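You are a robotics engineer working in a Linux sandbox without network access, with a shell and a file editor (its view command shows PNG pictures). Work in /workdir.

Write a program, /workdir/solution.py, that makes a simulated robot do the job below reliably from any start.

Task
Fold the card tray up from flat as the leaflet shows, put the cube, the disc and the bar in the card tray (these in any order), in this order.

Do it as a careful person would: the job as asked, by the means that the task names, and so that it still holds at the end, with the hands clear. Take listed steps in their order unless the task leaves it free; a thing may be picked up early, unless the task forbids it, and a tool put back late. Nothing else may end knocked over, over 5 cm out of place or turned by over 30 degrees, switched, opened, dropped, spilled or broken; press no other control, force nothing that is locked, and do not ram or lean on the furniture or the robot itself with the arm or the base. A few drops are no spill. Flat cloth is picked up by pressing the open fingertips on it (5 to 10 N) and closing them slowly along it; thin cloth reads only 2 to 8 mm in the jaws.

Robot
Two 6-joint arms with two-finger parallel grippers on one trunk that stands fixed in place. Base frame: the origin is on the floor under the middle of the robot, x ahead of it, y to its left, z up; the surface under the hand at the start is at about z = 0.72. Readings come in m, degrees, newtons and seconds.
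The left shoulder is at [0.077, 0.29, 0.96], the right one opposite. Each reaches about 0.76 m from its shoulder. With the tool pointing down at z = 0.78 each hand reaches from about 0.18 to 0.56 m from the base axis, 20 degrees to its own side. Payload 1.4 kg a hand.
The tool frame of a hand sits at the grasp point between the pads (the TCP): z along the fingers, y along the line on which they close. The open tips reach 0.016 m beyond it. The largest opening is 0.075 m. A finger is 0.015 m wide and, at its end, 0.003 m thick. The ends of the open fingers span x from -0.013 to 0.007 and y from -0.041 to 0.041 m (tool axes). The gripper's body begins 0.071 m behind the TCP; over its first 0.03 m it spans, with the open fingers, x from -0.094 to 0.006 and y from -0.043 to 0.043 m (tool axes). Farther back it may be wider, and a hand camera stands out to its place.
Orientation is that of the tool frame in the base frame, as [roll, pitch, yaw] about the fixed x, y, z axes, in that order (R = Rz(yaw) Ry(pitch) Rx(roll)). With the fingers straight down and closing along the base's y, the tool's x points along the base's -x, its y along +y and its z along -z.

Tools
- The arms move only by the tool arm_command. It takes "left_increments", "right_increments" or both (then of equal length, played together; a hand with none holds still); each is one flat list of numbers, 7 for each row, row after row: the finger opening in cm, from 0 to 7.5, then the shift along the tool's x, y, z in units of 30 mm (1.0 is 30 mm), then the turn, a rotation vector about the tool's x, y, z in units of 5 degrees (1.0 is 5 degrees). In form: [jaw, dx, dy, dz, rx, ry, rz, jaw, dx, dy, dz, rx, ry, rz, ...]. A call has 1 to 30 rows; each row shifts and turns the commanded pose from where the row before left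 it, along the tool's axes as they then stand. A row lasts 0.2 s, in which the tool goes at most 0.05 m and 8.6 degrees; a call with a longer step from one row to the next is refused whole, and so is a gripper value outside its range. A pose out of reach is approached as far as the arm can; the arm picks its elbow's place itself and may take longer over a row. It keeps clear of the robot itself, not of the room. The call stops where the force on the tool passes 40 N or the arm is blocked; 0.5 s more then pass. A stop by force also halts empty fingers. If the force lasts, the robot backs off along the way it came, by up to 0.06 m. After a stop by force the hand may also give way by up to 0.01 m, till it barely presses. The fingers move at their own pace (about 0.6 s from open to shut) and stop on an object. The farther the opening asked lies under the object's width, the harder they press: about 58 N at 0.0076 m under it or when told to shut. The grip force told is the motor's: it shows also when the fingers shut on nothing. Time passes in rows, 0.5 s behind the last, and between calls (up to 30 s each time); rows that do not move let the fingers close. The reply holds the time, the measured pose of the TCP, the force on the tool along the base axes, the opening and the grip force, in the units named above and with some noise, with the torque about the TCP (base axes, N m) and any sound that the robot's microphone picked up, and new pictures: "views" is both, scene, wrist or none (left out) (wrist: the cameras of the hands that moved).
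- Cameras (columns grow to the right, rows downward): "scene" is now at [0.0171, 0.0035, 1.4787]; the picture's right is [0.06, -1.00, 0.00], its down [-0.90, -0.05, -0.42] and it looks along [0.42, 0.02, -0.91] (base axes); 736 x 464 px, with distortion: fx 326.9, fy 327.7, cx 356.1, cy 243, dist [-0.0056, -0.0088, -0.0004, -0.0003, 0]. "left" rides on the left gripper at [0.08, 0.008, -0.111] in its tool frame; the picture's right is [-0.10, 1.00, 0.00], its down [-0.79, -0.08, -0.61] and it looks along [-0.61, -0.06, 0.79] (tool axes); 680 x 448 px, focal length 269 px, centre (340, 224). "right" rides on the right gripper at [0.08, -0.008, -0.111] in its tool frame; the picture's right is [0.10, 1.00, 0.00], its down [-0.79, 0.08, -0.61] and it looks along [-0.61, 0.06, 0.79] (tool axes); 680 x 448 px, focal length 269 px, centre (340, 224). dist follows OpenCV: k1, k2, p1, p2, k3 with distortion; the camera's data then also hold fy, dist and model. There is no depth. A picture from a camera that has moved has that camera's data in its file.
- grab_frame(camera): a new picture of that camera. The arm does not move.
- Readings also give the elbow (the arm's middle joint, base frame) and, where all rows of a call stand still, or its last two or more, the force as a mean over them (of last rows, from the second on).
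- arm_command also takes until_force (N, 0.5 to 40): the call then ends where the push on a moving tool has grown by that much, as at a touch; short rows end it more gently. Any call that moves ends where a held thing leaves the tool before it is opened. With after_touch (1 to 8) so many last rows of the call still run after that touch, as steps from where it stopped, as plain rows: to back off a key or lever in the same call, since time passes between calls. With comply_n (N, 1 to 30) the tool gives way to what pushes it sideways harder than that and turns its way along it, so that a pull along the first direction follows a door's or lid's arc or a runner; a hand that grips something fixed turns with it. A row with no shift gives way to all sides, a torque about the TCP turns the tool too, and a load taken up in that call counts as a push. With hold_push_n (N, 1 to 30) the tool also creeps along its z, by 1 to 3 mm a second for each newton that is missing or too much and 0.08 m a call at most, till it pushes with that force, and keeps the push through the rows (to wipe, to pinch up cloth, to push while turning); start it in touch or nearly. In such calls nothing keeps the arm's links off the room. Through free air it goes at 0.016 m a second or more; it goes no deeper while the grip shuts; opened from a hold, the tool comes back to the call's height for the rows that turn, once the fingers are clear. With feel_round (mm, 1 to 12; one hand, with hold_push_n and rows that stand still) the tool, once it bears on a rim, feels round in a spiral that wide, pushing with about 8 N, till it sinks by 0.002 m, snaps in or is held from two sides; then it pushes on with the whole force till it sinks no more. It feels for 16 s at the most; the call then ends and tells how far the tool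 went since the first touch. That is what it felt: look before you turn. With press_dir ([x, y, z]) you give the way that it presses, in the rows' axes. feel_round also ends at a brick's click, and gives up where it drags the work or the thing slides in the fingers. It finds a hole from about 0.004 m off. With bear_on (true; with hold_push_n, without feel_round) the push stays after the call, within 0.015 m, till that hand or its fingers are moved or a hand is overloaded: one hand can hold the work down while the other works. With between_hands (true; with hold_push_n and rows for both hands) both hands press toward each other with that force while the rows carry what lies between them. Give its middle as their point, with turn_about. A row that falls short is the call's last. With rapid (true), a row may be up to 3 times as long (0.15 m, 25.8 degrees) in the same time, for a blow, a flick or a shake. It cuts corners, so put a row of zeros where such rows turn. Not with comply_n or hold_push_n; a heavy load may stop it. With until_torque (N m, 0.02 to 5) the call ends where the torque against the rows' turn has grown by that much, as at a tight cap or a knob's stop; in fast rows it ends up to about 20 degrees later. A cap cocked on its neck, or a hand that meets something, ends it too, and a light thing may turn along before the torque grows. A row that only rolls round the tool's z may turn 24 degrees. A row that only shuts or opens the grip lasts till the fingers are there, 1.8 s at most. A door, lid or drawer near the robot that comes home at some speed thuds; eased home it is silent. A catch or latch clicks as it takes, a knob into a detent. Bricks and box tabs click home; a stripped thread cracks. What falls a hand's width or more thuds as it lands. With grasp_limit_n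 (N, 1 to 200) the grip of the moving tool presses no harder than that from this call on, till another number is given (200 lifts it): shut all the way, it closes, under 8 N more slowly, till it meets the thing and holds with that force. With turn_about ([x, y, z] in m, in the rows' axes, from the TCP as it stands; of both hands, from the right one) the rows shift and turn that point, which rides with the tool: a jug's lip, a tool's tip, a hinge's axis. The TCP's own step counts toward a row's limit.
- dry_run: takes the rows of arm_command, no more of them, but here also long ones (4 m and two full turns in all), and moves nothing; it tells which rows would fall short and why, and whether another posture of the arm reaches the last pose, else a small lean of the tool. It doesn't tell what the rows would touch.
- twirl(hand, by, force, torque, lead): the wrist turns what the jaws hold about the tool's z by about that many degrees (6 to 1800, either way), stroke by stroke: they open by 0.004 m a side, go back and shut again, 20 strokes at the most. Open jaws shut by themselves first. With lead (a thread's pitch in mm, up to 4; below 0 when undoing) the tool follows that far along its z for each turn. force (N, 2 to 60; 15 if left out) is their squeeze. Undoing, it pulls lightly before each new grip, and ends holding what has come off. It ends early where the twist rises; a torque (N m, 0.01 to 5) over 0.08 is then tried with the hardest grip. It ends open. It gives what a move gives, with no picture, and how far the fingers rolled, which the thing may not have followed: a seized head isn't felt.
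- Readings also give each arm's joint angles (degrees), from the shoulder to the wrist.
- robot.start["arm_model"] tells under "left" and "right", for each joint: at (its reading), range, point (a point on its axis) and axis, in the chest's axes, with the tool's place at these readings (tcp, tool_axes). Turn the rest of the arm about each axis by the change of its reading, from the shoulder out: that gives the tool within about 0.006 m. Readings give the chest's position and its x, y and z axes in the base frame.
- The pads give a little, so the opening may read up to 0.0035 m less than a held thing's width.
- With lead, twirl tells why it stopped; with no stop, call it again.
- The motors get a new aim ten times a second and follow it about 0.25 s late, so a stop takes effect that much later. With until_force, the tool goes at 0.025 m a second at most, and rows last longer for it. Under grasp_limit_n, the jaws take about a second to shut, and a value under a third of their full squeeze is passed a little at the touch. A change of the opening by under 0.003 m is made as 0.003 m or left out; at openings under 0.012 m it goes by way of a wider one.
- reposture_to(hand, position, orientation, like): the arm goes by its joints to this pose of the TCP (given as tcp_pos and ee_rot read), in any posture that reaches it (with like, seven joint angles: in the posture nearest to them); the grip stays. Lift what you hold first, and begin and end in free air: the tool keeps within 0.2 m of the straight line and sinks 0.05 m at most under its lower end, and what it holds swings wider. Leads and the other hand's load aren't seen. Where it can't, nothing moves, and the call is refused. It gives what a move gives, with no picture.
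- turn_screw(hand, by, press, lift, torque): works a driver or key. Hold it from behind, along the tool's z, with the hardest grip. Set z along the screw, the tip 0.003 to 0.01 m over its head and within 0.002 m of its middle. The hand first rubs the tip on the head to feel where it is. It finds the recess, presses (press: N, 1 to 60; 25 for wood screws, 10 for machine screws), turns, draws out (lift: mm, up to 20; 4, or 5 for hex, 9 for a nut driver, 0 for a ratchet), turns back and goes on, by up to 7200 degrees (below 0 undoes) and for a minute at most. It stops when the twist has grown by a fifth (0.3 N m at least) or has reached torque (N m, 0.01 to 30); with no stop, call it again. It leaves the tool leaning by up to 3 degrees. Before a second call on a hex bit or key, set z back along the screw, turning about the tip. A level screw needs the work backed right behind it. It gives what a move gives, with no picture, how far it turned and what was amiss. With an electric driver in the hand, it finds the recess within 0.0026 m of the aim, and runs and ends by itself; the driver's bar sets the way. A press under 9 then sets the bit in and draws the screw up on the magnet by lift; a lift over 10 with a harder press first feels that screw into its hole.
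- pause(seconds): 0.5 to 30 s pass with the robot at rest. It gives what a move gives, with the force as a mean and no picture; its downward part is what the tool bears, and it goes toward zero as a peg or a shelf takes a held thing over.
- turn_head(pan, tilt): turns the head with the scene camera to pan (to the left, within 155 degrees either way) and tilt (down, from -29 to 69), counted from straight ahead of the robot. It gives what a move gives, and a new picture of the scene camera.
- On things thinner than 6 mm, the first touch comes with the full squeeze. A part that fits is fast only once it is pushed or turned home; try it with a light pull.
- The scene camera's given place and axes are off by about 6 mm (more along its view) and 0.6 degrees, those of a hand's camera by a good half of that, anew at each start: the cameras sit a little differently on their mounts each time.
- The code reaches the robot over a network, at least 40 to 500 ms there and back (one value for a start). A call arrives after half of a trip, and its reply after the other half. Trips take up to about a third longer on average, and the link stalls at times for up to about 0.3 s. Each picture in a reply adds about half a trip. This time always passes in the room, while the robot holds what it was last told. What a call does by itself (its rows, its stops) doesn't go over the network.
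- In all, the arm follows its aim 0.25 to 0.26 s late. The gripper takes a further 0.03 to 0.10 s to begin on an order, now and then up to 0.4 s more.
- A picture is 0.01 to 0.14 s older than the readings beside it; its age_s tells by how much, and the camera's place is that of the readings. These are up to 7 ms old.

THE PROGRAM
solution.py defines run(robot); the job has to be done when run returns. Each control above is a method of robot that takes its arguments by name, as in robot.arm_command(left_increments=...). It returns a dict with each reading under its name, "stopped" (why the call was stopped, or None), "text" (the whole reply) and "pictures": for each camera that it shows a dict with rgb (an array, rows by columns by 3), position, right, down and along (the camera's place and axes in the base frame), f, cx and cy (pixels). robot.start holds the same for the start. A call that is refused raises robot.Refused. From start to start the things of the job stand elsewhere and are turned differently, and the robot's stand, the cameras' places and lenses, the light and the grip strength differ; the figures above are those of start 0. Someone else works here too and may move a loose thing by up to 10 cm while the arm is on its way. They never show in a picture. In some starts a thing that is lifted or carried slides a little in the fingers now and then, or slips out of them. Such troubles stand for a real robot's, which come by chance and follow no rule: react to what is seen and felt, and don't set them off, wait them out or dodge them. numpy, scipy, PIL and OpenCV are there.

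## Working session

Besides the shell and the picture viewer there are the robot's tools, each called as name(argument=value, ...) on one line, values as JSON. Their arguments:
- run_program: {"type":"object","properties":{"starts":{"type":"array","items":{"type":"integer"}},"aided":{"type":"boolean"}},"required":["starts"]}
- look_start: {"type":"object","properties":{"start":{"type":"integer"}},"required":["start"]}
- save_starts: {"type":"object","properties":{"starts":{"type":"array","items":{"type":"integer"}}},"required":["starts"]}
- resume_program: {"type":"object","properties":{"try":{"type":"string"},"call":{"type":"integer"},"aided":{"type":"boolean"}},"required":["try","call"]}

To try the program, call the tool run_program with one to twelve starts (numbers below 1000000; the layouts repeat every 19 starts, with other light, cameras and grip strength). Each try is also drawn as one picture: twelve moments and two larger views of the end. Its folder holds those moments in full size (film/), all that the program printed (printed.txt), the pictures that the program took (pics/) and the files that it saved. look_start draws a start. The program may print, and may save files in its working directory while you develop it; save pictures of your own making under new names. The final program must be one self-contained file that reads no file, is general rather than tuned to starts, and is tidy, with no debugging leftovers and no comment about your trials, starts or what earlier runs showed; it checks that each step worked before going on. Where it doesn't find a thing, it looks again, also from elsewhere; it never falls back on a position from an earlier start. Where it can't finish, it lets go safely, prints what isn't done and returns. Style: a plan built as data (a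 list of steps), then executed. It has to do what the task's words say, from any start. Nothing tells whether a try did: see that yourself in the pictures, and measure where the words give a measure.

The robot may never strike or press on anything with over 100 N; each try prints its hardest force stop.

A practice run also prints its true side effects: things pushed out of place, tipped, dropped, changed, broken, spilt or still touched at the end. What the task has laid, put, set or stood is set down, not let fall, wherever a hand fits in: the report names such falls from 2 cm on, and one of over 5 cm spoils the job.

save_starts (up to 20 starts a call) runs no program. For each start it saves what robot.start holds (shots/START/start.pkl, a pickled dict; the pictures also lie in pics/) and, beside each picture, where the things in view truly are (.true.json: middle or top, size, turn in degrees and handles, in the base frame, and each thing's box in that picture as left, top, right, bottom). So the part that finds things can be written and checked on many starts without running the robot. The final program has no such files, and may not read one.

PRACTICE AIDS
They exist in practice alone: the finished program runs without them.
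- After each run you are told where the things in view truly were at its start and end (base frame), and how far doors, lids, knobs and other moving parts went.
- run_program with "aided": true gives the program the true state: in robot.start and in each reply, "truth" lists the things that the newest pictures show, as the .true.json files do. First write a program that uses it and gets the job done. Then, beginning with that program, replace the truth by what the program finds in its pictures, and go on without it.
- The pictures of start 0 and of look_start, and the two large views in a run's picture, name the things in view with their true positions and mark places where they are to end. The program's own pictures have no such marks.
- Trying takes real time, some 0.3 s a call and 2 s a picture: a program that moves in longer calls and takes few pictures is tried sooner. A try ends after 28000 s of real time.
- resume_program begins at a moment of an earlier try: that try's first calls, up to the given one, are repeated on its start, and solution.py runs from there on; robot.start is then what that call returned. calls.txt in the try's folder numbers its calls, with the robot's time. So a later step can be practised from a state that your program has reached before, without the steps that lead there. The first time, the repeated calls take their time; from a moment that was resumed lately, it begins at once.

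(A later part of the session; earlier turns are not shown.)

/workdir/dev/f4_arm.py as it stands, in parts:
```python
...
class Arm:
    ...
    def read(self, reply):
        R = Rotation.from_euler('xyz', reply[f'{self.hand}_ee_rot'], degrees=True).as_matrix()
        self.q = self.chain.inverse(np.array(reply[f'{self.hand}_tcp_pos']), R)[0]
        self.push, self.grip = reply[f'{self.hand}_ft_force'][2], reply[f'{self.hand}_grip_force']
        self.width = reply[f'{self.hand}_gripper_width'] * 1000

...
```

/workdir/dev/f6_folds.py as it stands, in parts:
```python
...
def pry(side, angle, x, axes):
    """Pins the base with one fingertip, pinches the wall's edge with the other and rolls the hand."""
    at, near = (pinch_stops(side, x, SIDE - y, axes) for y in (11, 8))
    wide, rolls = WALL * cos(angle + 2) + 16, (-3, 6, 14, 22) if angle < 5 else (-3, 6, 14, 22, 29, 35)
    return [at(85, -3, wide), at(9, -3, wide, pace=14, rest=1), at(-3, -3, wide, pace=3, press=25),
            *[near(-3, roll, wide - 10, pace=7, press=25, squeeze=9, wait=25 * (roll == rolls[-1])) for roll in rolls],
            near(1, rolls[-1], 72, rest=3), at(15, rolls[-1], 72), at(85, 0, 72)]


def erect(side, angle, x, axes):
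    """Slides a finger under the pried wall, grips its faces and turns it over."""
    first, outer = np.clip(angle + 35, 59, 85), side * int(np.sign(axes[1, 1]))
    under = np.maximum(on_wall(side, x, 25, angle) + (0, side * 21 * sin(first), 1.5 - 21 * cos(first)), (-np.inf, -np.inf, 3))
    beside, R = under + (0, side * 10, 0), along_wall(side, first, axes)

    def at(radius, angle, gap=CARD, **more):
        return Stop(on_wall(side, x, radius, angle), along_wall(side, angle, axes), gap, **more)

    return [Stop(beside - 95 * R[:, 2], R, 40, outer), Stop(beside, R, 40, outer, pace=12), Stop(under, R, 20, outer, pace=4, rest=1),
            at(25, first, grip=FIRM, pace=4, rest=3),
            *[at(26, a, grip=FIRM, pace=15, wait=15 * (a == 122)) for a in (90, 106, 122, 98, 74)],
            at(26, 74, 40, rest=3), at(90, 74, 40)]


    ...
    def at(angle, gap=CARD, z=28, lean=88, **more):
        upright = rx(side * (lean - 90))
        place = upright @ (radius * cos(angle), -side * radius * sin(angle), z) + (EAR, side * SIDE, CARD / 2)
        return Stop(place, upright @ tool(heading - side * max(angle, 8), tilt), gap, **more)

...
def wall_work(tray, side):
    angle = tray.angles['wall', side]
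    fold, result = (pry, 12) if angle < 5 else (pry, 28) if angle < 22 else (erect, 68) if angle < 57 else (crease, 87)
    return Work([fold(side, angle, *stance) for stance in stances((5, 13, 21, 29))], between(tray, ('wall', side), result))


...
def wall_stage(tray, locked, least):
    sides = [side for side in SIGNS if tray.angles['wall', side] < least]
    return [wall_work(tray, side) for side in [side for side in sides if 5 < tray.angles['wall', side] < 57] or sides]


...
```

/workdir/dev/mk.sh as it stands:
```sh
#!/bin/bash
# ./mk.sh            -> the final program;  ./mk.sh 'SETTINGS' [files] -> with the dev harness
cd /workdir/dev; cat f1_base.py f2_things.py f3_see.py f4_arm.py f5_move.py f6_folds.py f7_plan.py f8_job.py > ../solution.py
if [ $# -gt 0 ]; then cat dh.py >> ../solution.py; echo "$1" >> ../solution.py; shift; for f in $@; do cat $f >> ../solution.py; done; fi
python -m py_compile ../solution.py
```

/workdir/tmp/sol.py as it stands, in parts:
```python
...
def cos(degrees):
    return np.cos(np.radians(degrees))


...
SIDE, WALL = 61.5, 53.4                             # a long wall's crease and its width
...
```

```bash
cd /workdir/dev; (python lg.py 065 45 57;  python lg.py 065 66 80; python lg.py 065 120 131; python lg.py 065 140 152;  python lg.py 065 161 176) | cut -d' ' -f1,4- | grep -v "jaw 75/" | sed 's/tip //; s/jaw //'
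```

```text
45 [ 1.2 87.7 -0.2] h-180 t5 r3 F [ 4.  -0.2 12.3] 69/69.0 g0  
46 [ 2.  87.7 -1.4] h-180 t4 r2 F [ 1.1 -0.2 26.6] 69/68.7 g0  
47 [ 2.1 86.9 -1.4] h-180 t4 r2 F [ 0.7  0.6 26. ] 69/68.7 g0  
48 [ 2.2 86.8 -1.3] h-180 t4 r2 F [-1.2  2.1 25.5] 66/66.7 g5  
49 [ 2.1 86.6 -1.3] h-180 t4 r2 F [-0.7  2.7 25. ] 63/63.8 g6  
50 [ 2.3 86.  -1.3] h-180 t4 r3 F [-2.2  1.2 25.5] 60/60.9 g7  
51 [ 2.1 86.9 -1.1] h180 t4 r3 F [ 0.1  2.  24.7] 57/58.9 g11  
52 [ 1.9 86.5  3.3] h-179 t4 r-6 F [ 0.   3.5 23.8] 57/58.6 g9  
53 [ 1.5 85.8  7.6] h-179 t4 r-14 F [ 1.2  2.6 21.6] 57/58.0 g7  
54 [ 1.7 85.7  7.5] h-178 t4 r-15 F [ 0.3  2.4 23.4] 57/58.0 g6  
55 [ 0.5 85.3 11.4] h-176 t4 r-23 F [ 0.6 -2.  22.6] 57/56.3 g0  
56 [ 0.5 85.9 11.8] h-176 t3 r-23 F [-0.6 -2.3 21.6] 0/56.3 g0  
57 [-3.5 91.3 83.2] h179 t6 r-1 F [ 0.1 -0.9 -3.3] 72/72.5 g0  
66 [ 0.8 86.7 -1.6] h-180 t4 r2 F [ 0.   1.3 26.1] 69/68.7 g0  
67 [ 2.7 86.9 -1.8] h-180 t4 r2 F [-2.4  2.5 25.3] 66/66.7 g6  
68 [ 1.6 86.3 -1.5] h-180 t4 r2 F [ 0.2  3.5 26.4] 62/63.8 g6  
69 [ 1.4 86.  -1.5] h-180 t4 r2 F [-1.   2.7 25. ] 59/60.3 g9  
70 [ 2.1 86.5 -1.7] h180 t4 r3 F [-2.5  3.3 25.7] 56/58.6 g14  
71 [ 0.8 85.7  3.3] h-179 t4 r-6 F [ 1.6  3.1 24.1] 56/58.3 g12  
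72 [ 0.8 85.   7.7] h-179 t4 r-15 F [ 0.3  2.8 22.6] 56/57.7 g9  
73 [ 0.5 83.9 11.7] h-178 t4 r-23 F [ 1.8 -0.4 21. ] 56/57.1 g6  
74 [ 0.6 84.2 11.6] h-178 t4 r-23 F [-1.  -0.9 23.6] 56/57.1 g5  
75 [-0.2 83.5 14.8] h-176 t3 r-30 F [ 0.2 -1.8 19.2] 56/56.8 g3  
76 [ 0.3 83.8 14.6] h-176 t3 r-30 F [-0.9 -3.9 24.7] 56/56.8 g2  
77 [-0.9 81.7 17.2] h-175 t2 r-37 F [-0.6 -4.7 20.5] 56/55.7 g0  
78 [ 0.1 82.2 16.7] h-175 t2 r-37 F [-0.2 -6.1 22.7] 56/55.7 g0  
79 [ 0.1 83.8 16.9] h-175 t2 r-37 F [-0.8 -5.7 21.1] 0/55.7 g0  
80 [-2.2 89.7 83.3] h179 t6 r-2 F [-2.2  0.4 -2.5] 72/71.6 g0  
120 [  1.8 -87.1  -1.3] h-179 t4 r-2 F [-1.6  0.  18.4] 69/68.7 g0  
121 [  2.1 -87.4  -2.1] h-179 t4 r-2 F [-0.2  1.6 24. ] 69/68.7 g0  
122 [  2.1 -85.8  -2.2] h-180 t4 r-2 F [-2.4 -1.1 23.6] 69/68.7 g0  
123 [  2.6 -86.3  -2.2] h-179 t4 r-2 F [-3.8 -0.5 22.9] 66/66.7 g4  
124 [  2.4 -86.1  -2.2] h-179 t4 r-3 F [-2.  -0.1 23.6] 63/63.5 g5  
125 [  1.6 -85.8  -2. ] h-180 t4 r-3 F [ 1.2 -0.5 23.5] 60/60.3 g5  
126 [  2.3 -86.   -2.2] h-180 t4 r-3 F [-2.3 -2.3 23.8] 57/58.3 g13  
127 [  2.  -84.8   2.4] h180 t4 r6 F [-0.8 -1.8 25.1] 57/58.0 g11  
128 [  2.5 -84.4   6.5] h179 t4 r14 F [-1.6  0.6 26.9] 57/57.7 g8  
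129 [  1.6 -84.4  10.9] h177 t3 r23 F [-0.2  5.2 25.2] 57/55.7 g0  
130 [  1.5 -85.6  11.4] h177 t3 r23 F [ 0.3  4.6 24.6] 0/55.7 g0  
131 [ -8.  -95.9  83.8] h-179 t7 r3 F [2.6 0.5 0.5] 72/71.9 g0  
140 [  1.8 -86.5  -1.9] h-179 t4 r-3 F [ 1.1  3.3 22.6] 69/68.4 g0  
141 [  1.7 -85.7  -1.8] h-180 t4 r-2 F [-1.4 -0.6 23.1] 69/68.4 g0  
142 [  1.5 -86.   -1.7] h-180 t4 r-2 F [ 1.7  0.9 21.2] 66/65.8 g2  
143 [  1.8 -85.2  -1.9] h-180 t4 r-2 F [-2.5 -1.7 22.9] 63/63.5 g4  
144 [  1.4 -85.4  -1.7] h-180 t4 r-3 F [ 2.2  0.9 22. ] 59/60.3 g5  
145 [  1.7 -85.6  -1.9] h-179 t4 r-3 F [-1.  -1.4 23.6] 56/58.0 g10  
146 [  2.1 -84.2   2.1] h180 t4 r6 F [-1.3 -2.7 24.7] 56/57.4 g8  
147 [  1.2 -84.5   7. ] h179 t4 r14 F [-1.6  0.5 26.4] 56/57.4 g6  
148 [  0.7 -83.6  10.9] h177 t3 r23 F [ 0.8  5.8 26.1] 56/55.7 g0  
149 [  0.8 -82.1  14.7] h176 t3 r30 F [-0.   7.6 24.9] 56/55.7 g0  
150 [  0.8 -81.7  17.8] h176 t2 r37 F [-0.1  8.6 22.2] 56/55.7 g0  
151 [  0.3 -84.   18.2] h176 t2 r37 F [ 0.9  6.7 17.9] 0/55.7 g0  
152 [ -5.7 -93.5  85.7] h-179 t7 r2 F [4.  2.3 0.9] 72/71.9 g0  
161 [  2.8 -86.3  -1.9] h-179 t4 r-2 F [-1.3  1.6 22.6] 69/68.7 g0  
162 [  2.5 -85.3  -1.9] h-179 t4 r-2 F [-1.6 -1.  23.6] 69/68.7 g0  
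163 [  2.4 -85.8  -1.7] h-179 t4 r-2 F [ 1.   2.1 22.1] 66/66.4 g4  
164 [  2.6 -85.5  -1.8] h-179 t4 r-3 F [-1.6  0.2 22.5] 63/63.2 g4  
165 [  2.4 -85.   -1.6] h-179 t4 r-3 F [-2.5 -1.1 22.9] 59/60.3 g7  
166 [  1.6 -84.8  -1.9] h-180 t4 r-3 F [ 1.6  0.4 23.4] 56/57.4 g7  
167 [  1.5 -85.3  -1.8] h-180 t4 r-3 F [-3.4 -3.4 21.9] 53/53.9 g10  
168 [  1.4 -85.    2.2] h180 t4 r6 F [-1.5 -2.4 23.5] 53/53.6 g7  
169 [  1.9 -84.9   6.6] h179 t4 r15 F [-1.4  0.7 24.8] 53/53.6 g7  
170 [  1.5 -84.2  10.7] h177 t3 r23 F [-2.1  4.  22.8] 53/52.2 g0  
171 [  1.4 -82.7  13.9] h176 t2 r31 F [ 0.4  6.5 20.6] 53/52.2 g0  
172 [  1.6 -82.9  13.8] h176 t2 r31 F [ 0.2  7.5 24.3] 53/51.9 g0  
173 [  0.9 -82.1  16.6] h176 t2 r37 F [ 0.9  6.9 21.2] 53/51.9 g0  
174 [  0.8 -83.4  16.6] h176 t2 r38 F [ 1.4  8.6 22.6] 53/51.9 g0  
175 [  0.9 -85.5  16.9] h176 t2 r38 F [ 0.2  5.9 19.5] 0/51.9 g0  
176 [ -6.4 -93.9  85.6] h-179 t6 r2 F [4.6 1.9 1.2] 72/71.9 g0  
```

```bash
cd /workdir/dev; python - <<'EOF'
s=open('f6_folds.py').read()
a=s.index("    wide, rolls = WALL"); b=s.index("def erect(")
s=s[:a]+'''    wide, sure = WALL * cos(angle + 2) + 16, np.interp(angle, (3, 11), (15, 27))
    rolls = [*np.linspace(-3, sure, 2 + int(sure / 10)), sure + 4, sure + 8]
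    return [at(85, -3, wide), at(9, -3, wide, pace=14, rest=1), at(-3, -3, wide, pace=3, press=25),
            *[near(-3, roll, wide - 10, pace=7, press=25, squeeze=10, wait=12 * (roll >= sure)) for roll in rolls],
            near(1, rolls[-1], 72, rest=3), at(15, rolls[-1], 72), at(85, 0, 72)]


'''+s[b:]
s=s.replace("(pry, 12) if angle < 5 else (pry, 28) if angle < 22 else (erect, 68)","(pry, angle + 13) if angle < 21 else (erect, 72)")
s=s.replace("if 5 < tray.angles['wall', side] < 57]","if 4 < tray.angles['wall', side] < 57]")
open('f6_folds.py','w').write(s)
EOF
./mk.sh 'RESUME="065_start0/state_256.pkl"; FIRST=3; ACTS=6; VERBOSE="wrist"'
```

```text
(no output)
```

resume_program(try="065_start0", call=256, aided=true)

```text
start 0: the program ran to its end; ended at 1048 s after 119 calls; force stops 0; side effects: none; picture: runs/066_start0/film.png
truly, at the start (base frame, m): card tray middle [0.326, -0.109, 0.721], turned -165.0 degrees; cube middle [0.438, 0.164, 0.736], turned 66.0 degrees; card tray inside top [0.327, -0.113, 0.723], turned -165.0 degrees; disc middle [0.531, 0.146, 0.73], turned 163.0 degrees; bar middle [0.557, 0.08, 0.729], turned 144.0 degrees; card tray front wall middle [0.303, -0.024, 0.721], turned to 0.0 degrees (shut 90.0, open 0.0); card tray back wall middle [0.348, -0.195, 0.721], turned to 0.0 degrees (shut 90.0, open 0.0); card tray right outer wall middle [0.205, -0.141, 0.721], turned to 0.0 degrees (shut 90.0, open 0.0); card tray left outer wall middle [0.446, -0.077, 0.721], turned to 0.0 degrees (shut 90.0, open 0.0); card tray right front ear middle [0.185, -0.057, 0.721], turned to 0.0 degrees (shut 90.0, open 0.0); card tray left front ear middle [0.421, 0.006, 0.721], turned to 0.0 degrees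 (shut 90.0, open 0.0); card tray right wall top middle [0.176, -0.149, 0.721], turned to 0.0 degrees (shut 90.0, open 0.0); card tray left wall top middle [0.475, -0.07, 0.721], turned to 0.0 degrees (shut 90.0, open 0.0); card tray right back ear middle [0.23, -0.225, 0.721], turned to 0.0 degrees (shut 90.0, open 0.0); card tray left back ear middle [0.466, -0.162, 0.721], turned to 0.0 degrees (shut 90.0, open 0.0); card tray right inner wall middle [0.147, -0.157, 0.721], turned to 0.0 degrees (shut 90.0, open 0.0)
truly, at the end (base frame, m): card tray middle [0.32, -0.082, 0.721], turned -164.0 degrees; cube middle [0.438, 0.164, 0.736], turned 66.0 degrees; card tray inside top [0.321, -0.086, 0.723], turned -164.0 degrees; disc middle [0.531, 0.146, 0.73], turned 163.0 degrees; bar middle [0.557, 0.08, 0.729], turned 144.0 degrees; black hose plug middle [0.174, -0.518, 0.727], turned 45.0 degrees; black air hose middle [0.076, -0.421, 0.724]; card tray right back ear middle [0.221, -0.18, 0.746], turned to -0.5 degrees (shut 90.0, open 0.0); red hose plug middle [0.148, -0.558, 0.727], turned 45.0 degrees; red air hose middle [0.043, -0.453, 0.724]; yellow hose plug middle [0.115, -0.592, 0.727], turned 45.0 degrees; yellow air hose middle [0.01, -0.486, 0.724]; card tray back wall middle [0.339, -0.146, 0.748], turned to 79.5 degrees (shut 90.0, open 0.0); card tray right inner wall middle [0.143, -0.134, 0.722], turned to -0.1 degrees (shut 90.0, open 0.0); card tray right wall top middle [0.171, -0.126, 0.722], turned to -0.1 degrees (shut 90.0, open 0.0); card tray right outer wall middle [0.2, -0.117, 0.722], turned to 0.3 degrees (shut 90.0, open 0.0)
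truly, parts that move: card tray front wall turns from 90 (shut) to 0 (open) degrees: 0 at the start, 0 to 124.4 on the way, 72.9 at the end; card tray back wall turns from 90 (shut) to 0 (open) degrees: 0 at the start, 0 to 134.2 on the way, 79.5 at the end; card tray right outer wall turns from 90 (shut) to 0 (open) degrees: 0 at the start, 0 to 0.6 on the way, 0.3 at the end; card tray left outer wall turns from 90 (shut) to 0 (open) degrees: 0 at the start, 0 to 0.4 on the way, 0.4 at the end; card tray right front ear turns from 90 (shut) to 0 (open) degrees: 0 at the start, 0 to 0.2 on the way, 0.1 at the end; card tray left front ear turns from 90 (shut) to 0 (open) degrees: 0 at the start, 0 to 0.3 on the way, 0.2 at the end; card tray right wall top turns from 90 (shut) to 0 (open) degrees: 0 at the start, -0.1 to 0 on the way, -0.1 at the end; card tray left wall top turns from 90 (shut) to 0 (open) degrees: 0 at the start, -0.1 to 0 on the way, -0.1 at the end
276 t736 crease r10@258 q0.78 (0.321,-0.082,-164) err [ 0.4 -0.5] -0 
296 t799 crease r10@278 q0.78 (0.321,-0.081,-164) err [-0.3 -0. ] 0 w+ 76/76 
315 t860 crease r10@298 q0.76 (0.321,-0.082,-164) err [-0.2 -0.9] 0 
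335 t923 crease r10@317 q0.77 (0.320,-0.081,-164) err [ 0.3 -0.2] 0 
355 t985 crease r10@337 q0.77 (0.320,-0.082,-164) err [-0.   0.2] 0 w+ 80/79 
375 t1047 crease r10@357 q0.77 (0.320,-0.083,-164) err [-0.1 -0.9] 0 
halt
```

```bash
cd /workdir/dev; ls -la; wc -l f*.py; cat mk.sh; cat dh.py
```

```text
total 940
drwxr-xr-x 2 agent agent   4096 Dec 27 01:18 .
drwxr-xr-x 9 agent agent   4096 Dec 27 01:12 ..
-rw-r--r-- 1 agent agent   4045 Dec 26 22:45 arm0.py
-rw-r--r-- 1 agent agent   1358 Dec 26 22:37 base.py
-rw-r--r-- 1 agent agent  68067 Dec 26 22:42 cal.pkl
-rw-r--r-- 1 agent agent   2170 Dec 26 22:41 cal1.py
-rw-r--r-- 1 agent agent   2927 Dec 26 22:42 cal2.py
-rw-r--r-- 1 agent agent 503702 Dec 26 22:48 cal3.pkl
-rw-r--r-- 1 agent agent   3230 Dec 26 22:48 cal3.py
-rw-r--r-- 1 agent agent   3214 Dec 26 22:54 cal4.py
-rw-r--r-- 1 agent agent   3131 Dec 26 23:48 chain2.py
-rw-r--r-- 1 agent agent   6134 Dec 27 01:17 dh.py
-rw-r--r-- 1 agent agent    409 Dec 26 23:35 dry.py
-rw-r--r-- 1 agent agent   1471 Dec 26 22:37 e1.py
-rw-r--r-- 1 agent agent    589 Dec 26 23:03 e10.py
-rw-r--r-- 1 agent agent   1523 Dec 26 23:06 e11.py
-rw-r--r-- 1 agent agent   1579 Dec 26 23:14 e12.py
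-rw-r--r-- 1 agent agent   1559 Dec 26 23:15 e13.py
-rw-r--r-- 1 agent agent   1196 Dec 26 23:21 e14.py
-rw-r--r-- 1 agent agent   2325 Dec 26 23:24 e15.py
-rw-r--r-- 1 agent agent   2111 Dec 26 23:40 e16.py
-rw-r--r-- 1 agent agent   1056 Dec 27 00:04 e17.py
-rw-r--r-- 1 agent agent   1307 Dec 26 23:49 e18.py
-rw-r--r-- 1 agent agent    932 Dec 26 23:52 e19.py
-rw-r--r-- 1 agent agent   1917 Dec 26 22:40 e2.py
-rw-r--r-- 1 agent agent   1877 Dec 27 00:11 e20.py
-rw-r--r-- 1 agent agent    942 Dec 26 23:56 e21.py
-rw-r--r-- 1 agent agent   1337 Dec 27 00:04 e22.py
-rw-r--r-- 1 agent agent   4626 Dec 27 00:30 e23.py
-rw-r--r-- 1 agent agent   1402 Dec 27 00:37 e24.py
-rw-r--r-- 1 agent agent   1235 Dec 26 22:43 e3.py
-rw-r--r-- 1 agent agent    155 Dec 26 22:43 e4.py
-rw-r--r-- 1 agent agent    965 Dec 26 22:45 e5.py
-rw-r--r-- 1 agent agent    831 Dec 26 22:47 e6.py
-rw-r--r-- 1 agent agent    113 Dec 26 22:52 e7.py
-rw-r--r-- 1 agent agent   1738 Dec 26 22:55 e8.py
-rw-r--r-- 1 agent agent   1509 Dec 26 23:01 e9.py
-rw-r--r-- 1 agent agent   3193 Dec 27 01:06 f1_base.py
-rw-r--r-- 1 agent agent   6182 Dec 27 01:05 f2_things.py
-rw-r--r-- 1 agent agent  12231 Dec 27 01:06 f3_see.py
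-rw-r--r-- 1 agent agent  10994 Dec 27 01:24 f4_arm.py
-rw-r--r-- 1 agent agent   7911 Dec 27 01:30 f5_move.py
-rw-r--r-- 1 agent agent  12642 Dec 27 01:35 f6_folds.py
-rw-r--r-- 1 agent agent   4957 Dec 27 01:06 f7_plan.py
-rw-r--r-- 1 agent agent  15578 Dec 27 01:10 f8_job.py
-rw-r--r-- 1 agent agent    749 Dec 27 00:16 fake.py
-rw-r--r-- 1 agent agent   2887 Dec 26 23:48 fit2.py
-rw-r--r-- 1 agent agent   1149 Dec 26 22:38 geo1.py
-rw-r--r-- 1 agent agent   1729 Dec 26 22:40 kin.py
-rw-r--r-- 1 agent agent   1186 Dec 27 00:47 leaflets.pkl
-rw-r--r-- 1 agent agent   1653 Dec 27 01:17 lg.py
-rw-r--r-- 1 agent agent   1363 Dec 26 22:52 map1.py
-rwxr-xr-x 1 agent agent    407 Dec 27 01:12 mk.sh
-rw-r--r-- 1 agent agent    929 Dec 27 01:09 mkworlds.py
-rw-r--r-- 1 agent agent    964 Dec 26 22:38 mont.py
-rw-r--r-- 1 agent agent   1602 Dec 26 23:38 plate1.py
-rw-r--r-- 1 agent agent    270 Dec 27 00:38 r.py
-rw-r--r-- 1 agent agent   1069 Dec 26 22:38 rect.py
-rw-r--r-- 1 agent agent    526 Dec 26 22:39 rect2.py
-rw-r--r-- 1 agent agent   8689 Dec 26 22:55 s_arm.py
-rw-r--r-- 1 agent agent   2922 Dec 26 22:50 s_base.py
-rw-r--r-- 1 agent agent   7458 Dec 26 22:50 s_view.py
-rw-r--r-- 1 agent agent   1860 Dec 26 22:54 t_apex.py
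-rw-r--r-- 1 agent agent    858 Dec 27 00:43 t_col.py
-rw-r--r-- 1 agent agent   1418 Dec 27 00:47 t_fit.py
-rw-r--r-- 1 agent agent    680 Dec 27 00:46 t_leaf.py
-rw-r--r-- 1 agent agent   2513 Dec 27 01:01 t_map.py
-rw-r--r-- 1 agent agent   1779 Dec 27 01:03 t_parts.py
-rw-r--r-- 1 agent agent   2823 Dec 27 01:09 t_plan.py
-rw-r--r-- 1 agent agent    892 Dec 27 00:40 t_room.py
-rw-r--r-- 1 agent agent   1082 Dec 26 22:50 t_tips.py
-rw-r--r-- 1 agent agent   3963 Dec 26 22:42 vis0.py
-rw-r--r-- 1 agent agent   5724 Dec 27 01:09 worlds.pkl
-rw-r--r-- 1 agent agent    971 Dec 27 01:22 x1.py
-rw-r--r-- 1 agent agent   5187 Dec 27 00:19 xp.py
  119 f1_base.py
  145 f2_things.py
  226 f3_see.py
  206 f4_arm.py
  140 f5_move.py
  241 f6_folds.py
   89 f7_plan.py
  306 f8_job.py
   12 fake.py
   38 fit2.py
 1522 total
#!/bin/bash
# ./mk.sh            -> the final program;  ./mk.sh 'SETTINGS' [files] -> with the dev harness
cd /workdir/dev; cat f1_base.py f2_things.py f3_see.py f4_arm.py f5_move.py f6_folds.py f7_plan.py f8_job.py > ../solution.py
if [ $# -gt 0 ]; then cat dh.py >> ../solution.py; echo "$1" >> ../solution.py; shift; for f in $@; do cat $f >> ../solution.py; done; fi
python -m py_compile ../solution.py


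# ======================================================================== dev harness
import pickle, time, traceback, os
np.set_printoptions(precision=1, suppress=True, linewidth=200)
RESUME, UNTIL, ACTS, VERBOSE = None, 99, 999, False
class Halt(Exception): pass
class Spy:
    def __init__(s, robot, state):
        s.r, s.Refused, s.log = robot, robot.Refused, []
        s.start = state['start'] if state else dict(robot.start)
        s.n, s.known = (state['n'], state['known']) if state else (0, {})
        s.t = robot.start['time_s']; s.note(robot.start)
    def note(s, o):
        if o.get('pictures') and 'truth' in o: s.known.update({t['name']: t for t in o['truth']})
        s.t = o.get('time_s', s.t)
    def __getattr__(s, name):
        def f(**kw):
            if VERBOSE and name == 'arm_command': kw['views'] = VERBOSE
            o = getattr(s.r, name)(**kw); s.n += 1; s.note(o)
            s.log.append((s.n, name, kw, {k: bool(v) if k == 'pictures' else v for k, v in o.items()}))
            for line in o['text'].split('\n'):
                if not line.startswith(('left_', 'right_', 'chest', 'head', 'time', 'left joints', 'right joints', 'truth', 'stops so far')) and line.strip() not in ('', 'taken'): print(f'   [{s.n}]', line[:150])
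            return o
        return f
def short(c): return c[0][0] + ''.join('+' if k > 0 else '-' for k in c[1:])
def true_angles(job):
    K = job.hands.robot.known
    if 'card tray' not in K: return {}
    f = 1 if abs(wrap(K['card tray']['yaw'] - job.tray.frame.yaw)) < 90 else -1
    E, S = {f: 'right', -f: 'left'}, {f: 'back', -f: 'front'}
    name = lambda c: f'{S[c[1]]} wall' if c[0] == 'wall' else f'{E[c[1]]} {S[c[2]]} ear' if c[0] == 'ear' else E[c[1]] + {'outer': ' outer wall', 'top': ' wall top', 'inner': ' inner wall'}[c[0]]
    return {c: K.get('card tray ' + name(c), {'now': np.nan})['now'] for c in Tray.CREASES}
def report(job):
    if not job.tray: return ''
    K, T, t = job.hands.robot.known, true_angles(job), job.tray
    s = f'({t.frame.pose[0]:.3f},{t.frame.pose[1]:.3f},{wrap(t.frame.yaw):.0f})'
    if T: s += f" err {(t.frame.pose[:2] - K['card tray']['centre'][:2]) * 1000} {wrap(t.frame.yaw - K['card tray']['yaw'], 180):.0f}"
    old = getattr(job, 'shown', {}); job.shown = {c: (a, T.get(c, a)) for c, a in t.angles.items()}
    for c, (a, b) in reversed(job.shown.items()):
        if max(abs(a - old.get(c, (0, 0))[0]), abs(b - old.get(c, (0, 0))[1])) > 2.5: s += f' {short(c)} {a:.0f}' + (f'/{b:.0f}' if T else '')
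        else: job.shown[c] = old.get(c, (0, 0))
    return s
def parts_report(job):
    K = job.hands.robot.known
    return ' '.join(f"{k.name}{'*' * (k in job.placed)} " + (f"{(p.frame.pose[:2] - K[k.name]['centre'][:2]) * 1000}{wrap(p.frame.yaw - K[k.name]['yaw'] - 90, k.period):.0f}" if k.name in K else str(p.frame.pose * (1000, 1000, 1))) for k, p in job.parts.items())
def save_state(job):
    spy = job.hands.robot
    d = dict(start=spy.start, n=spy.n, known=spy.known, head=dict(job.hands.cameras['scene'].__dict__),
             arms=[{k: v for k, v in a.__dict__.items() if k != 'chain'} for a in job.hands.arms],
             table=job.table and job.table.points()[:, :2], tray=job.tray and (job.tray.frame.pose, job.tray.angles), leaflet=job.leaflet and job.leaflet.frame.pose,
             parts={k.name: p.frame.pose for k, p in job.parts.items()}, placed=[k.name for k in job.placed],
             rest={k: v for k, v in job.__dict__.items() if k not in ('hands', 'arms', 'table', 'tray', 'leaflet', 'parts', 'placed', 'head_poses', 'shown')})
    pickle.dump(d, open(f'state_{spy.n}.pkl', 'wb'))
def load_state(job, d):
    job.hands.cameras['scene'].__dict__.update(d['head'])
    for a, v in zip(job.hands.arms, d['arms']): a.__dict__.update(v)
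    if d['tray']: job.table, job.tray, job.leaflet = Table(d['table']), Tray(*d['tray']), Leaflet(d['leaflet'])
    job.parts = {k: k(d['parts'][k.name]) for k in PARTS if k.name in d['parts']}; job.placed = {k for k in PARTS if k.name in d['placed']}
    job.__dict__.update(d['rest'])
def pack(view): return {k: v.astype(np.float16) if k in ('hue', 'light', 'open') else v for k, v in view.__dict__.items()}
_fit_tray, _follow, FITS, NOTES = fit_tray, Hands.follow, [], []
def fit_tray(views, guesses, spreads, span, yaws):
    out = _fit_tray(views, guesses, spreads, span, yaws); NOTES.append(f'q{out[1]:.2f}')
    pickle.dump(dict(views=[pack(v) for v in views], guesses=[(g.frame.pose, g.angles) for g in guesses], spreads=spreads, span=span, yaws=yaws,
                     out=(out[0].frame.pose, out[0].angles, out[1]), truth=JOB.tray and true_angles(JOB), known=JOB.hands.robot.known), open(f'fit_{JOB.hands.robot.n}.pkl', 'wb'))
    return out
def follow(self, arm, frame, stops):
    if len(stops) > 1:
        R = stops[0].R
        NOTES.append(f'{arm.hand[0]}{len(stops)}@{self.robot.n}')
    _follow(self, arm, frame, stops)
Hands.follow = follow
def wrapped(step):
    def act(job):
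        global ACTS
        if ACTS <= 0: raise Halt
        ACTS -= 1
        try: step.act(job)
        finally:
            print(f"{job.hands.robot.n} t{job.hands.robot.t:.0f} {step.aim.split()[0]} {' '.join(NOTES)} {report(job)} {parts_report(job) if step.aim.split()[0] in ('put', 'find', 'learn') else ''}"); NOTES.clear()
            if not job.away(): save_state(job)
    return replace(step, act=act)
def run(robot):
    global JOB
    state = RESUME and pickle.load(open('/workdir/runs/' + RESUME, 'rb'))
    if state: open('resumed.txt', 'w').write(RESUME)
    spy = Spy(robot, state); JOB = job = Job(spy)
    if state: load_state(job, state); report(job) if job.tray else 0
    try:
        if 'experiment' in globals(): return experiment(job)
        undone = carry_out(job, [wrapped(s) for s in PLAN[state['step'] if state and 'step' in state else FIRST:UNTIL]])
        print('UNDONE', [s.aim for s in undone][:1], 'clicks', {k: len(v) for k, v in job.clicks.items()})
    except Halt: print('halt')
    except Exception: print(traceback.format_exc()[-900:])
    finally: pickle.dump(spy.log, open('log.pkl', 'wb'))
FIRST = 0
```

```bash
cd /workdir/dev; cat f1_base.py f2_things.py
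```

```text
"""Folds a card tray up from its flat blank and puts a cube, a disc and a bar in it.

World places are in metres in the robot's base frame. Places on the tray are in millimetres in the tray's frame:
x runs along the tray toward the end that is being closed, y across it, z up from the table. Angles are degrees.
"""
from contextlib import contextmanager, suppress
from dataclasses import dataclass, replace
from functools import partial
from itertools import cycle, product

import cv2
import numpy as np
from scipy.ndimage import map_coordinates
from scipy.optimize import least_squares
from scipy.spatial import ConvexHull
from scipy.spatial.transform import Rotation

HANDS = ('left', 'right')
TABLE = 0.72
UP = np.array([0.0, 0.0, 1.0])


class Trouble(Exception):
    """An action did not go as planned."""


# ---------------------------------------------------------------------------------------------------- geometry

def sin(degrees):
    return np.sin(np.radians(degrees))


def cos(degrees):
    return np.cos(np.radians(degrees))


def turn(axis, degrees):
    """The turn about x, y or z (0, 1, 2), for one angle or an array of them."""
    c, s = cos(degrees), sin(degrees)
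    R = np.zeros(np.shape(degrees) + (3, 3))
    i, j = (axis + 1) % 3, (axis + 2) % 3
    R[..., axis, axis], R[..., i, i], R[..., j, j], R[..., j, i], R[..., i, j] = 1, c, c, s, -s
    return R


rx, ry, rz = (partial(turn, axis) for axis in range(3))


def rot(vector):
    return cv2.Rodrigues(np.radians(vector))[0]


def rotvec(R):
    return Rotation.from_matrix(R).as_rotvec(degrees=True)


def apply(R, v):
    return (R @ np.asarray(v, float)[..., None])[..., 0]


def norm(v):
    return np.linalg.norm(v, axis=-1)


def unit(v):
    return v / (norm(v)[..., None] + 1e-12)


def atan2(y, x):
    return np.degrees(np.arctan2(y, x))


def wrap(degrees, period=360):
    return (degrees + period / 2) % period - period / 2


def tool(heading, tilt=0, roll=0):
    """Tool axes from the hand's heading, the fingers' lean toward it, and their lean to its left."""
    return rz(heading) @ ry(-np.asarray(tilt)) @ rx(roll) @ np.diag([-1.0, 1.0, -1.0])


def grid(*axes):
    return np.stack(np.meshgrid(*axes, indexing='ij'), -1).reshape(-1, len(axes))


def cuboid(*half):
    return grid(*[(-h, h) for h in half])


class Frame:
    """A place (x, y) and a yaw on the table, or an array of them; its own coordinates are millimetres."""

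    def __init__(self, pose):
        self.pose = np.array(pose, float)
        self.origin, self.yaw = self.pose * (1, 1, 0) + UP * TABLE, self.pose[..., 2]
        self.R = rz(self.yaw)

    def world(self, points):
        offsets = np.asarray(points) @ self.R.swapaxes(-1, -2) / 1000
        return offsets + (self.origin if self.pose.ndim == 1 else self.origin[:, None])

    def local(self, points):
        return (points - self.origin) @ self.R * 1000


WORLD = Frame((0, 0, 0))


@dataclass
class Box:
    centre: np.ndarray
    axes: np.ndarray
    half: np.ndarray

    def distance(self, points):
        beyond = np.abs((points - self.centre) @ self.axes) - self.half
        return norm(np.maximum(beyond, 0)) + np.minimum(beyond.max(-1), 0)


# ---------------------------------------------------------------------------------------------------- the things

CARD = 3.0                                          # the card's thickness
SIDE, WALL = 61.5, 53.4                             # a long wall's crease and its width
EAR = 94.9                                          # an ear's crease
END_CREASES = {'outer': 98.3, 'top': 151.3, 'inner': 158.15}
SIGNS = (1, -1)


def blank_panels():
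    """The blank's convex panels, each with its outline and the creases that carry it."""
    def strip(x0, y0, x1, y1):
        return [(x0, -y0), (x1, -y1), (x1, y1), (x0, y0)]

    panels = [(strip(-98.3, SIDE, 98.3, SIDE), [])]
    for side in SIGNS:
        panels.append((np.array([(-EAR, SIDE), (EAR, SIDE), (EAR, 114.9), (-EAR, 114.9)]) * (1, side), [('wall', side)]))
    for end in SIGNS:
        creases = [(name, end) for name in END_CREASES]
        strips = strip(98.3, 63, 151.3, 63), strip(151.3, 59.5, 158.15, 59), strip(158.15, 59, 209.7, 56)
        panels += [(np.array(outline) * (end, 1), creases[:k + 1]) for k, outline in enumerate(strips)]
        for side in SIGNS:
            ear = np.array([(EAR, 65), (152.8, 66), (152.8, 96.9), (127.8, 110.7), (EAR, 112.9)])
            tab = np.array(strip(209.7, 11, 212.5, 11)) + (0, 32.5)
            panels += [(ear * (end, side), [('wall', side), ('ear', end, side)]), (tab * (end, side), creases)]
    return [(np.array([(x, y, z) for z in (0, CARD) for x, y in outline]), creases) for outline, creases in panels]


class Thing:
    """A thing on the table, as convex solids that its frame places."""
    size, droop = None, 0                           # droop: how many mm its far side hangs down when it is carried

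    def __init__(self, pose, angles=None):
        self.frame, self.angles = Frame(pose), dict(angles or {})

    def changed(self, shift=0, angles=None):
        return type(self)(self.frame.pose + shift, {**self.angles, **(angles or {})})

    def corners(self):
        return cuboid(*self.size / 2) + UP * self.size[2] / 2

    def solids(self):
        return [np.arange(len(self.corners()))]

    def points(self):
        return self.frame.world(self.corners())

    def boxes(self):
        return [Box(self.frame.world(UP * self.size[2] / 2), self.frame.R, self.size / 2000)]

    def cloud(self):
        """Points spread over the thing, in its own frame."""
        return np.concatenate([self.corners() * (share, 1, 1) for share in (1, 0.35)])


class Cube(Thing):
    name, size, period, black = 'cube', np.array([33.0, 33.0, 33.0]), 90, True


class Bar(Thing):
    name, size, period, black = 'bar', np.array([70.0, 18.0, 18.0]), 180, False


class Disc(Thing):
    name, size, period, black = 'disc', np.array([46.0, 46.0, 20.0]), 15, False

    def corners(self):
        around, z = grid(np.arange(0, 360, 15), (0, self.size[2])).T
        return np.stack([cos(around) * self.size[0] / 2, sin(around) * self.size[0] / 2, z], -1)


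class Table(Thing):
    """The convex hull of places (x, y) on the table top."""

    def __init__(self, places):
        super().__init__((0, 0, 0))
        self.hull = ConvexHull(places)

    def corners(self):
        return self.hull.points[self.hull.vertices] @ np.eye(2, 3) * 1000

    def inside(self, points):
        """How many mm from the edge the points lie."""
        return -1000 * (points[..., :2] @ self.hull.equations[:, :2].T + self.hull.equations[:, 2]).max(-1)


class Leaflet(Thing):
    """The sign with the instructions: a sheet that leans back, toward +y, on a strut."""

    def corners(self):
        return np.array([(-210, 0, 0), (210, 0, 0), (210, 0, 297), (-210, 0, 297)]) @ rx(-27).T

    def boxes(self):
        sheet = Box(self.frame.world(rx(-27) @ (0, 30, 148)), self.frame.R @ rx(-27), np.array([0.21, 0.03, 0.15]))
        return [sheet, Box(self.frame.world((0, 150, 120)), self.frame.R, np.array([0.21, 0.05, 0.12]))]


class Tray(Thing):
    """The card, with an angle for each crease."""
    droop, PANELS = 25, blank_panels()
    FLAT = np.concatenate([corners for corners, _ in PANELS])
    SOLIDS = np.split(np.arange(len(FLAT)), np.cumsum([len(corners) for corners, _ in PANELS])[:-1])
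    # Each crease with the coordinate that it crosses, that coordinate's sign and its place; outermost first.
    CREASES = {**{(name, end): (0, end, END_CREASES[name]) for name in ('inner', 'top', 'outer') for end in SIGNS},
               **{('ear', end, side): (0, end, EAR) for end in SIGNS for side in SIGNS},
               **{('wall', side): (1, side, SIDE) for side in SIGNS}}

    def __init__(self, pose, angles=None):
        super().__init__(pose, angles or dict.fromkeys(self.CREASES, 0.0))

    def corners(self):
        corners = self.FLAT.copy()
        for crease, (i, sign, place) in self.CREASES.items():
            k = CARRIED[crease]
            bent = (sign * corners[k, i] - place + 1j * (corners[k, 2] - CARD / 2)) * np.exp(1j * np.radians(self.angles[crease]))
            corners[k, i], corners[k, 2] = sign * (bent.real + place), bent.imag + CARD / 2
        return corners

    def solids(self):
        return self.SOLIDS

    def boxes(self):
        points, boxes = self.points(), []
        for solid in self.SOLIDS:
            P = points[solid]
            up, along = unit(P[len(P) // 2] - P[0]), unit(P[-1] - P[len(P) // 2])
            axes = np.stack([along, np.cross(up, along), up], -1)
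            low, high = (P @ axes).min(0), (P @ axes).max(0)
            boxes.append(Box(axes @ (low + high) / 2, axes, (high - low) / 2))
        return boxes

    def cloud(self):
        corners, points = self.corners(), []
        for solid in self.SOLIDS:
            a, b, *_, c, d = corners[solid[:len(solid) // 2]]
            u, v = grid(*[np.linspace(0, 1, 2 + int(norm(e - a) / 30)) for e in (b, d)]).T[..., None]
            points.append((a + u * (b - a)) * (1 - v) + (d + u * (c - d)) * v)
        return np.concatenate(points)


CARRIED = {crease: np.concatenate([solid for solid, (_, creases) in zip(Tray.SOLIDS, Tray.PANELS) if crease in creases])
           for crease in Tray.CREASES}
PARTS = (Bar, Cube, Disc)
```

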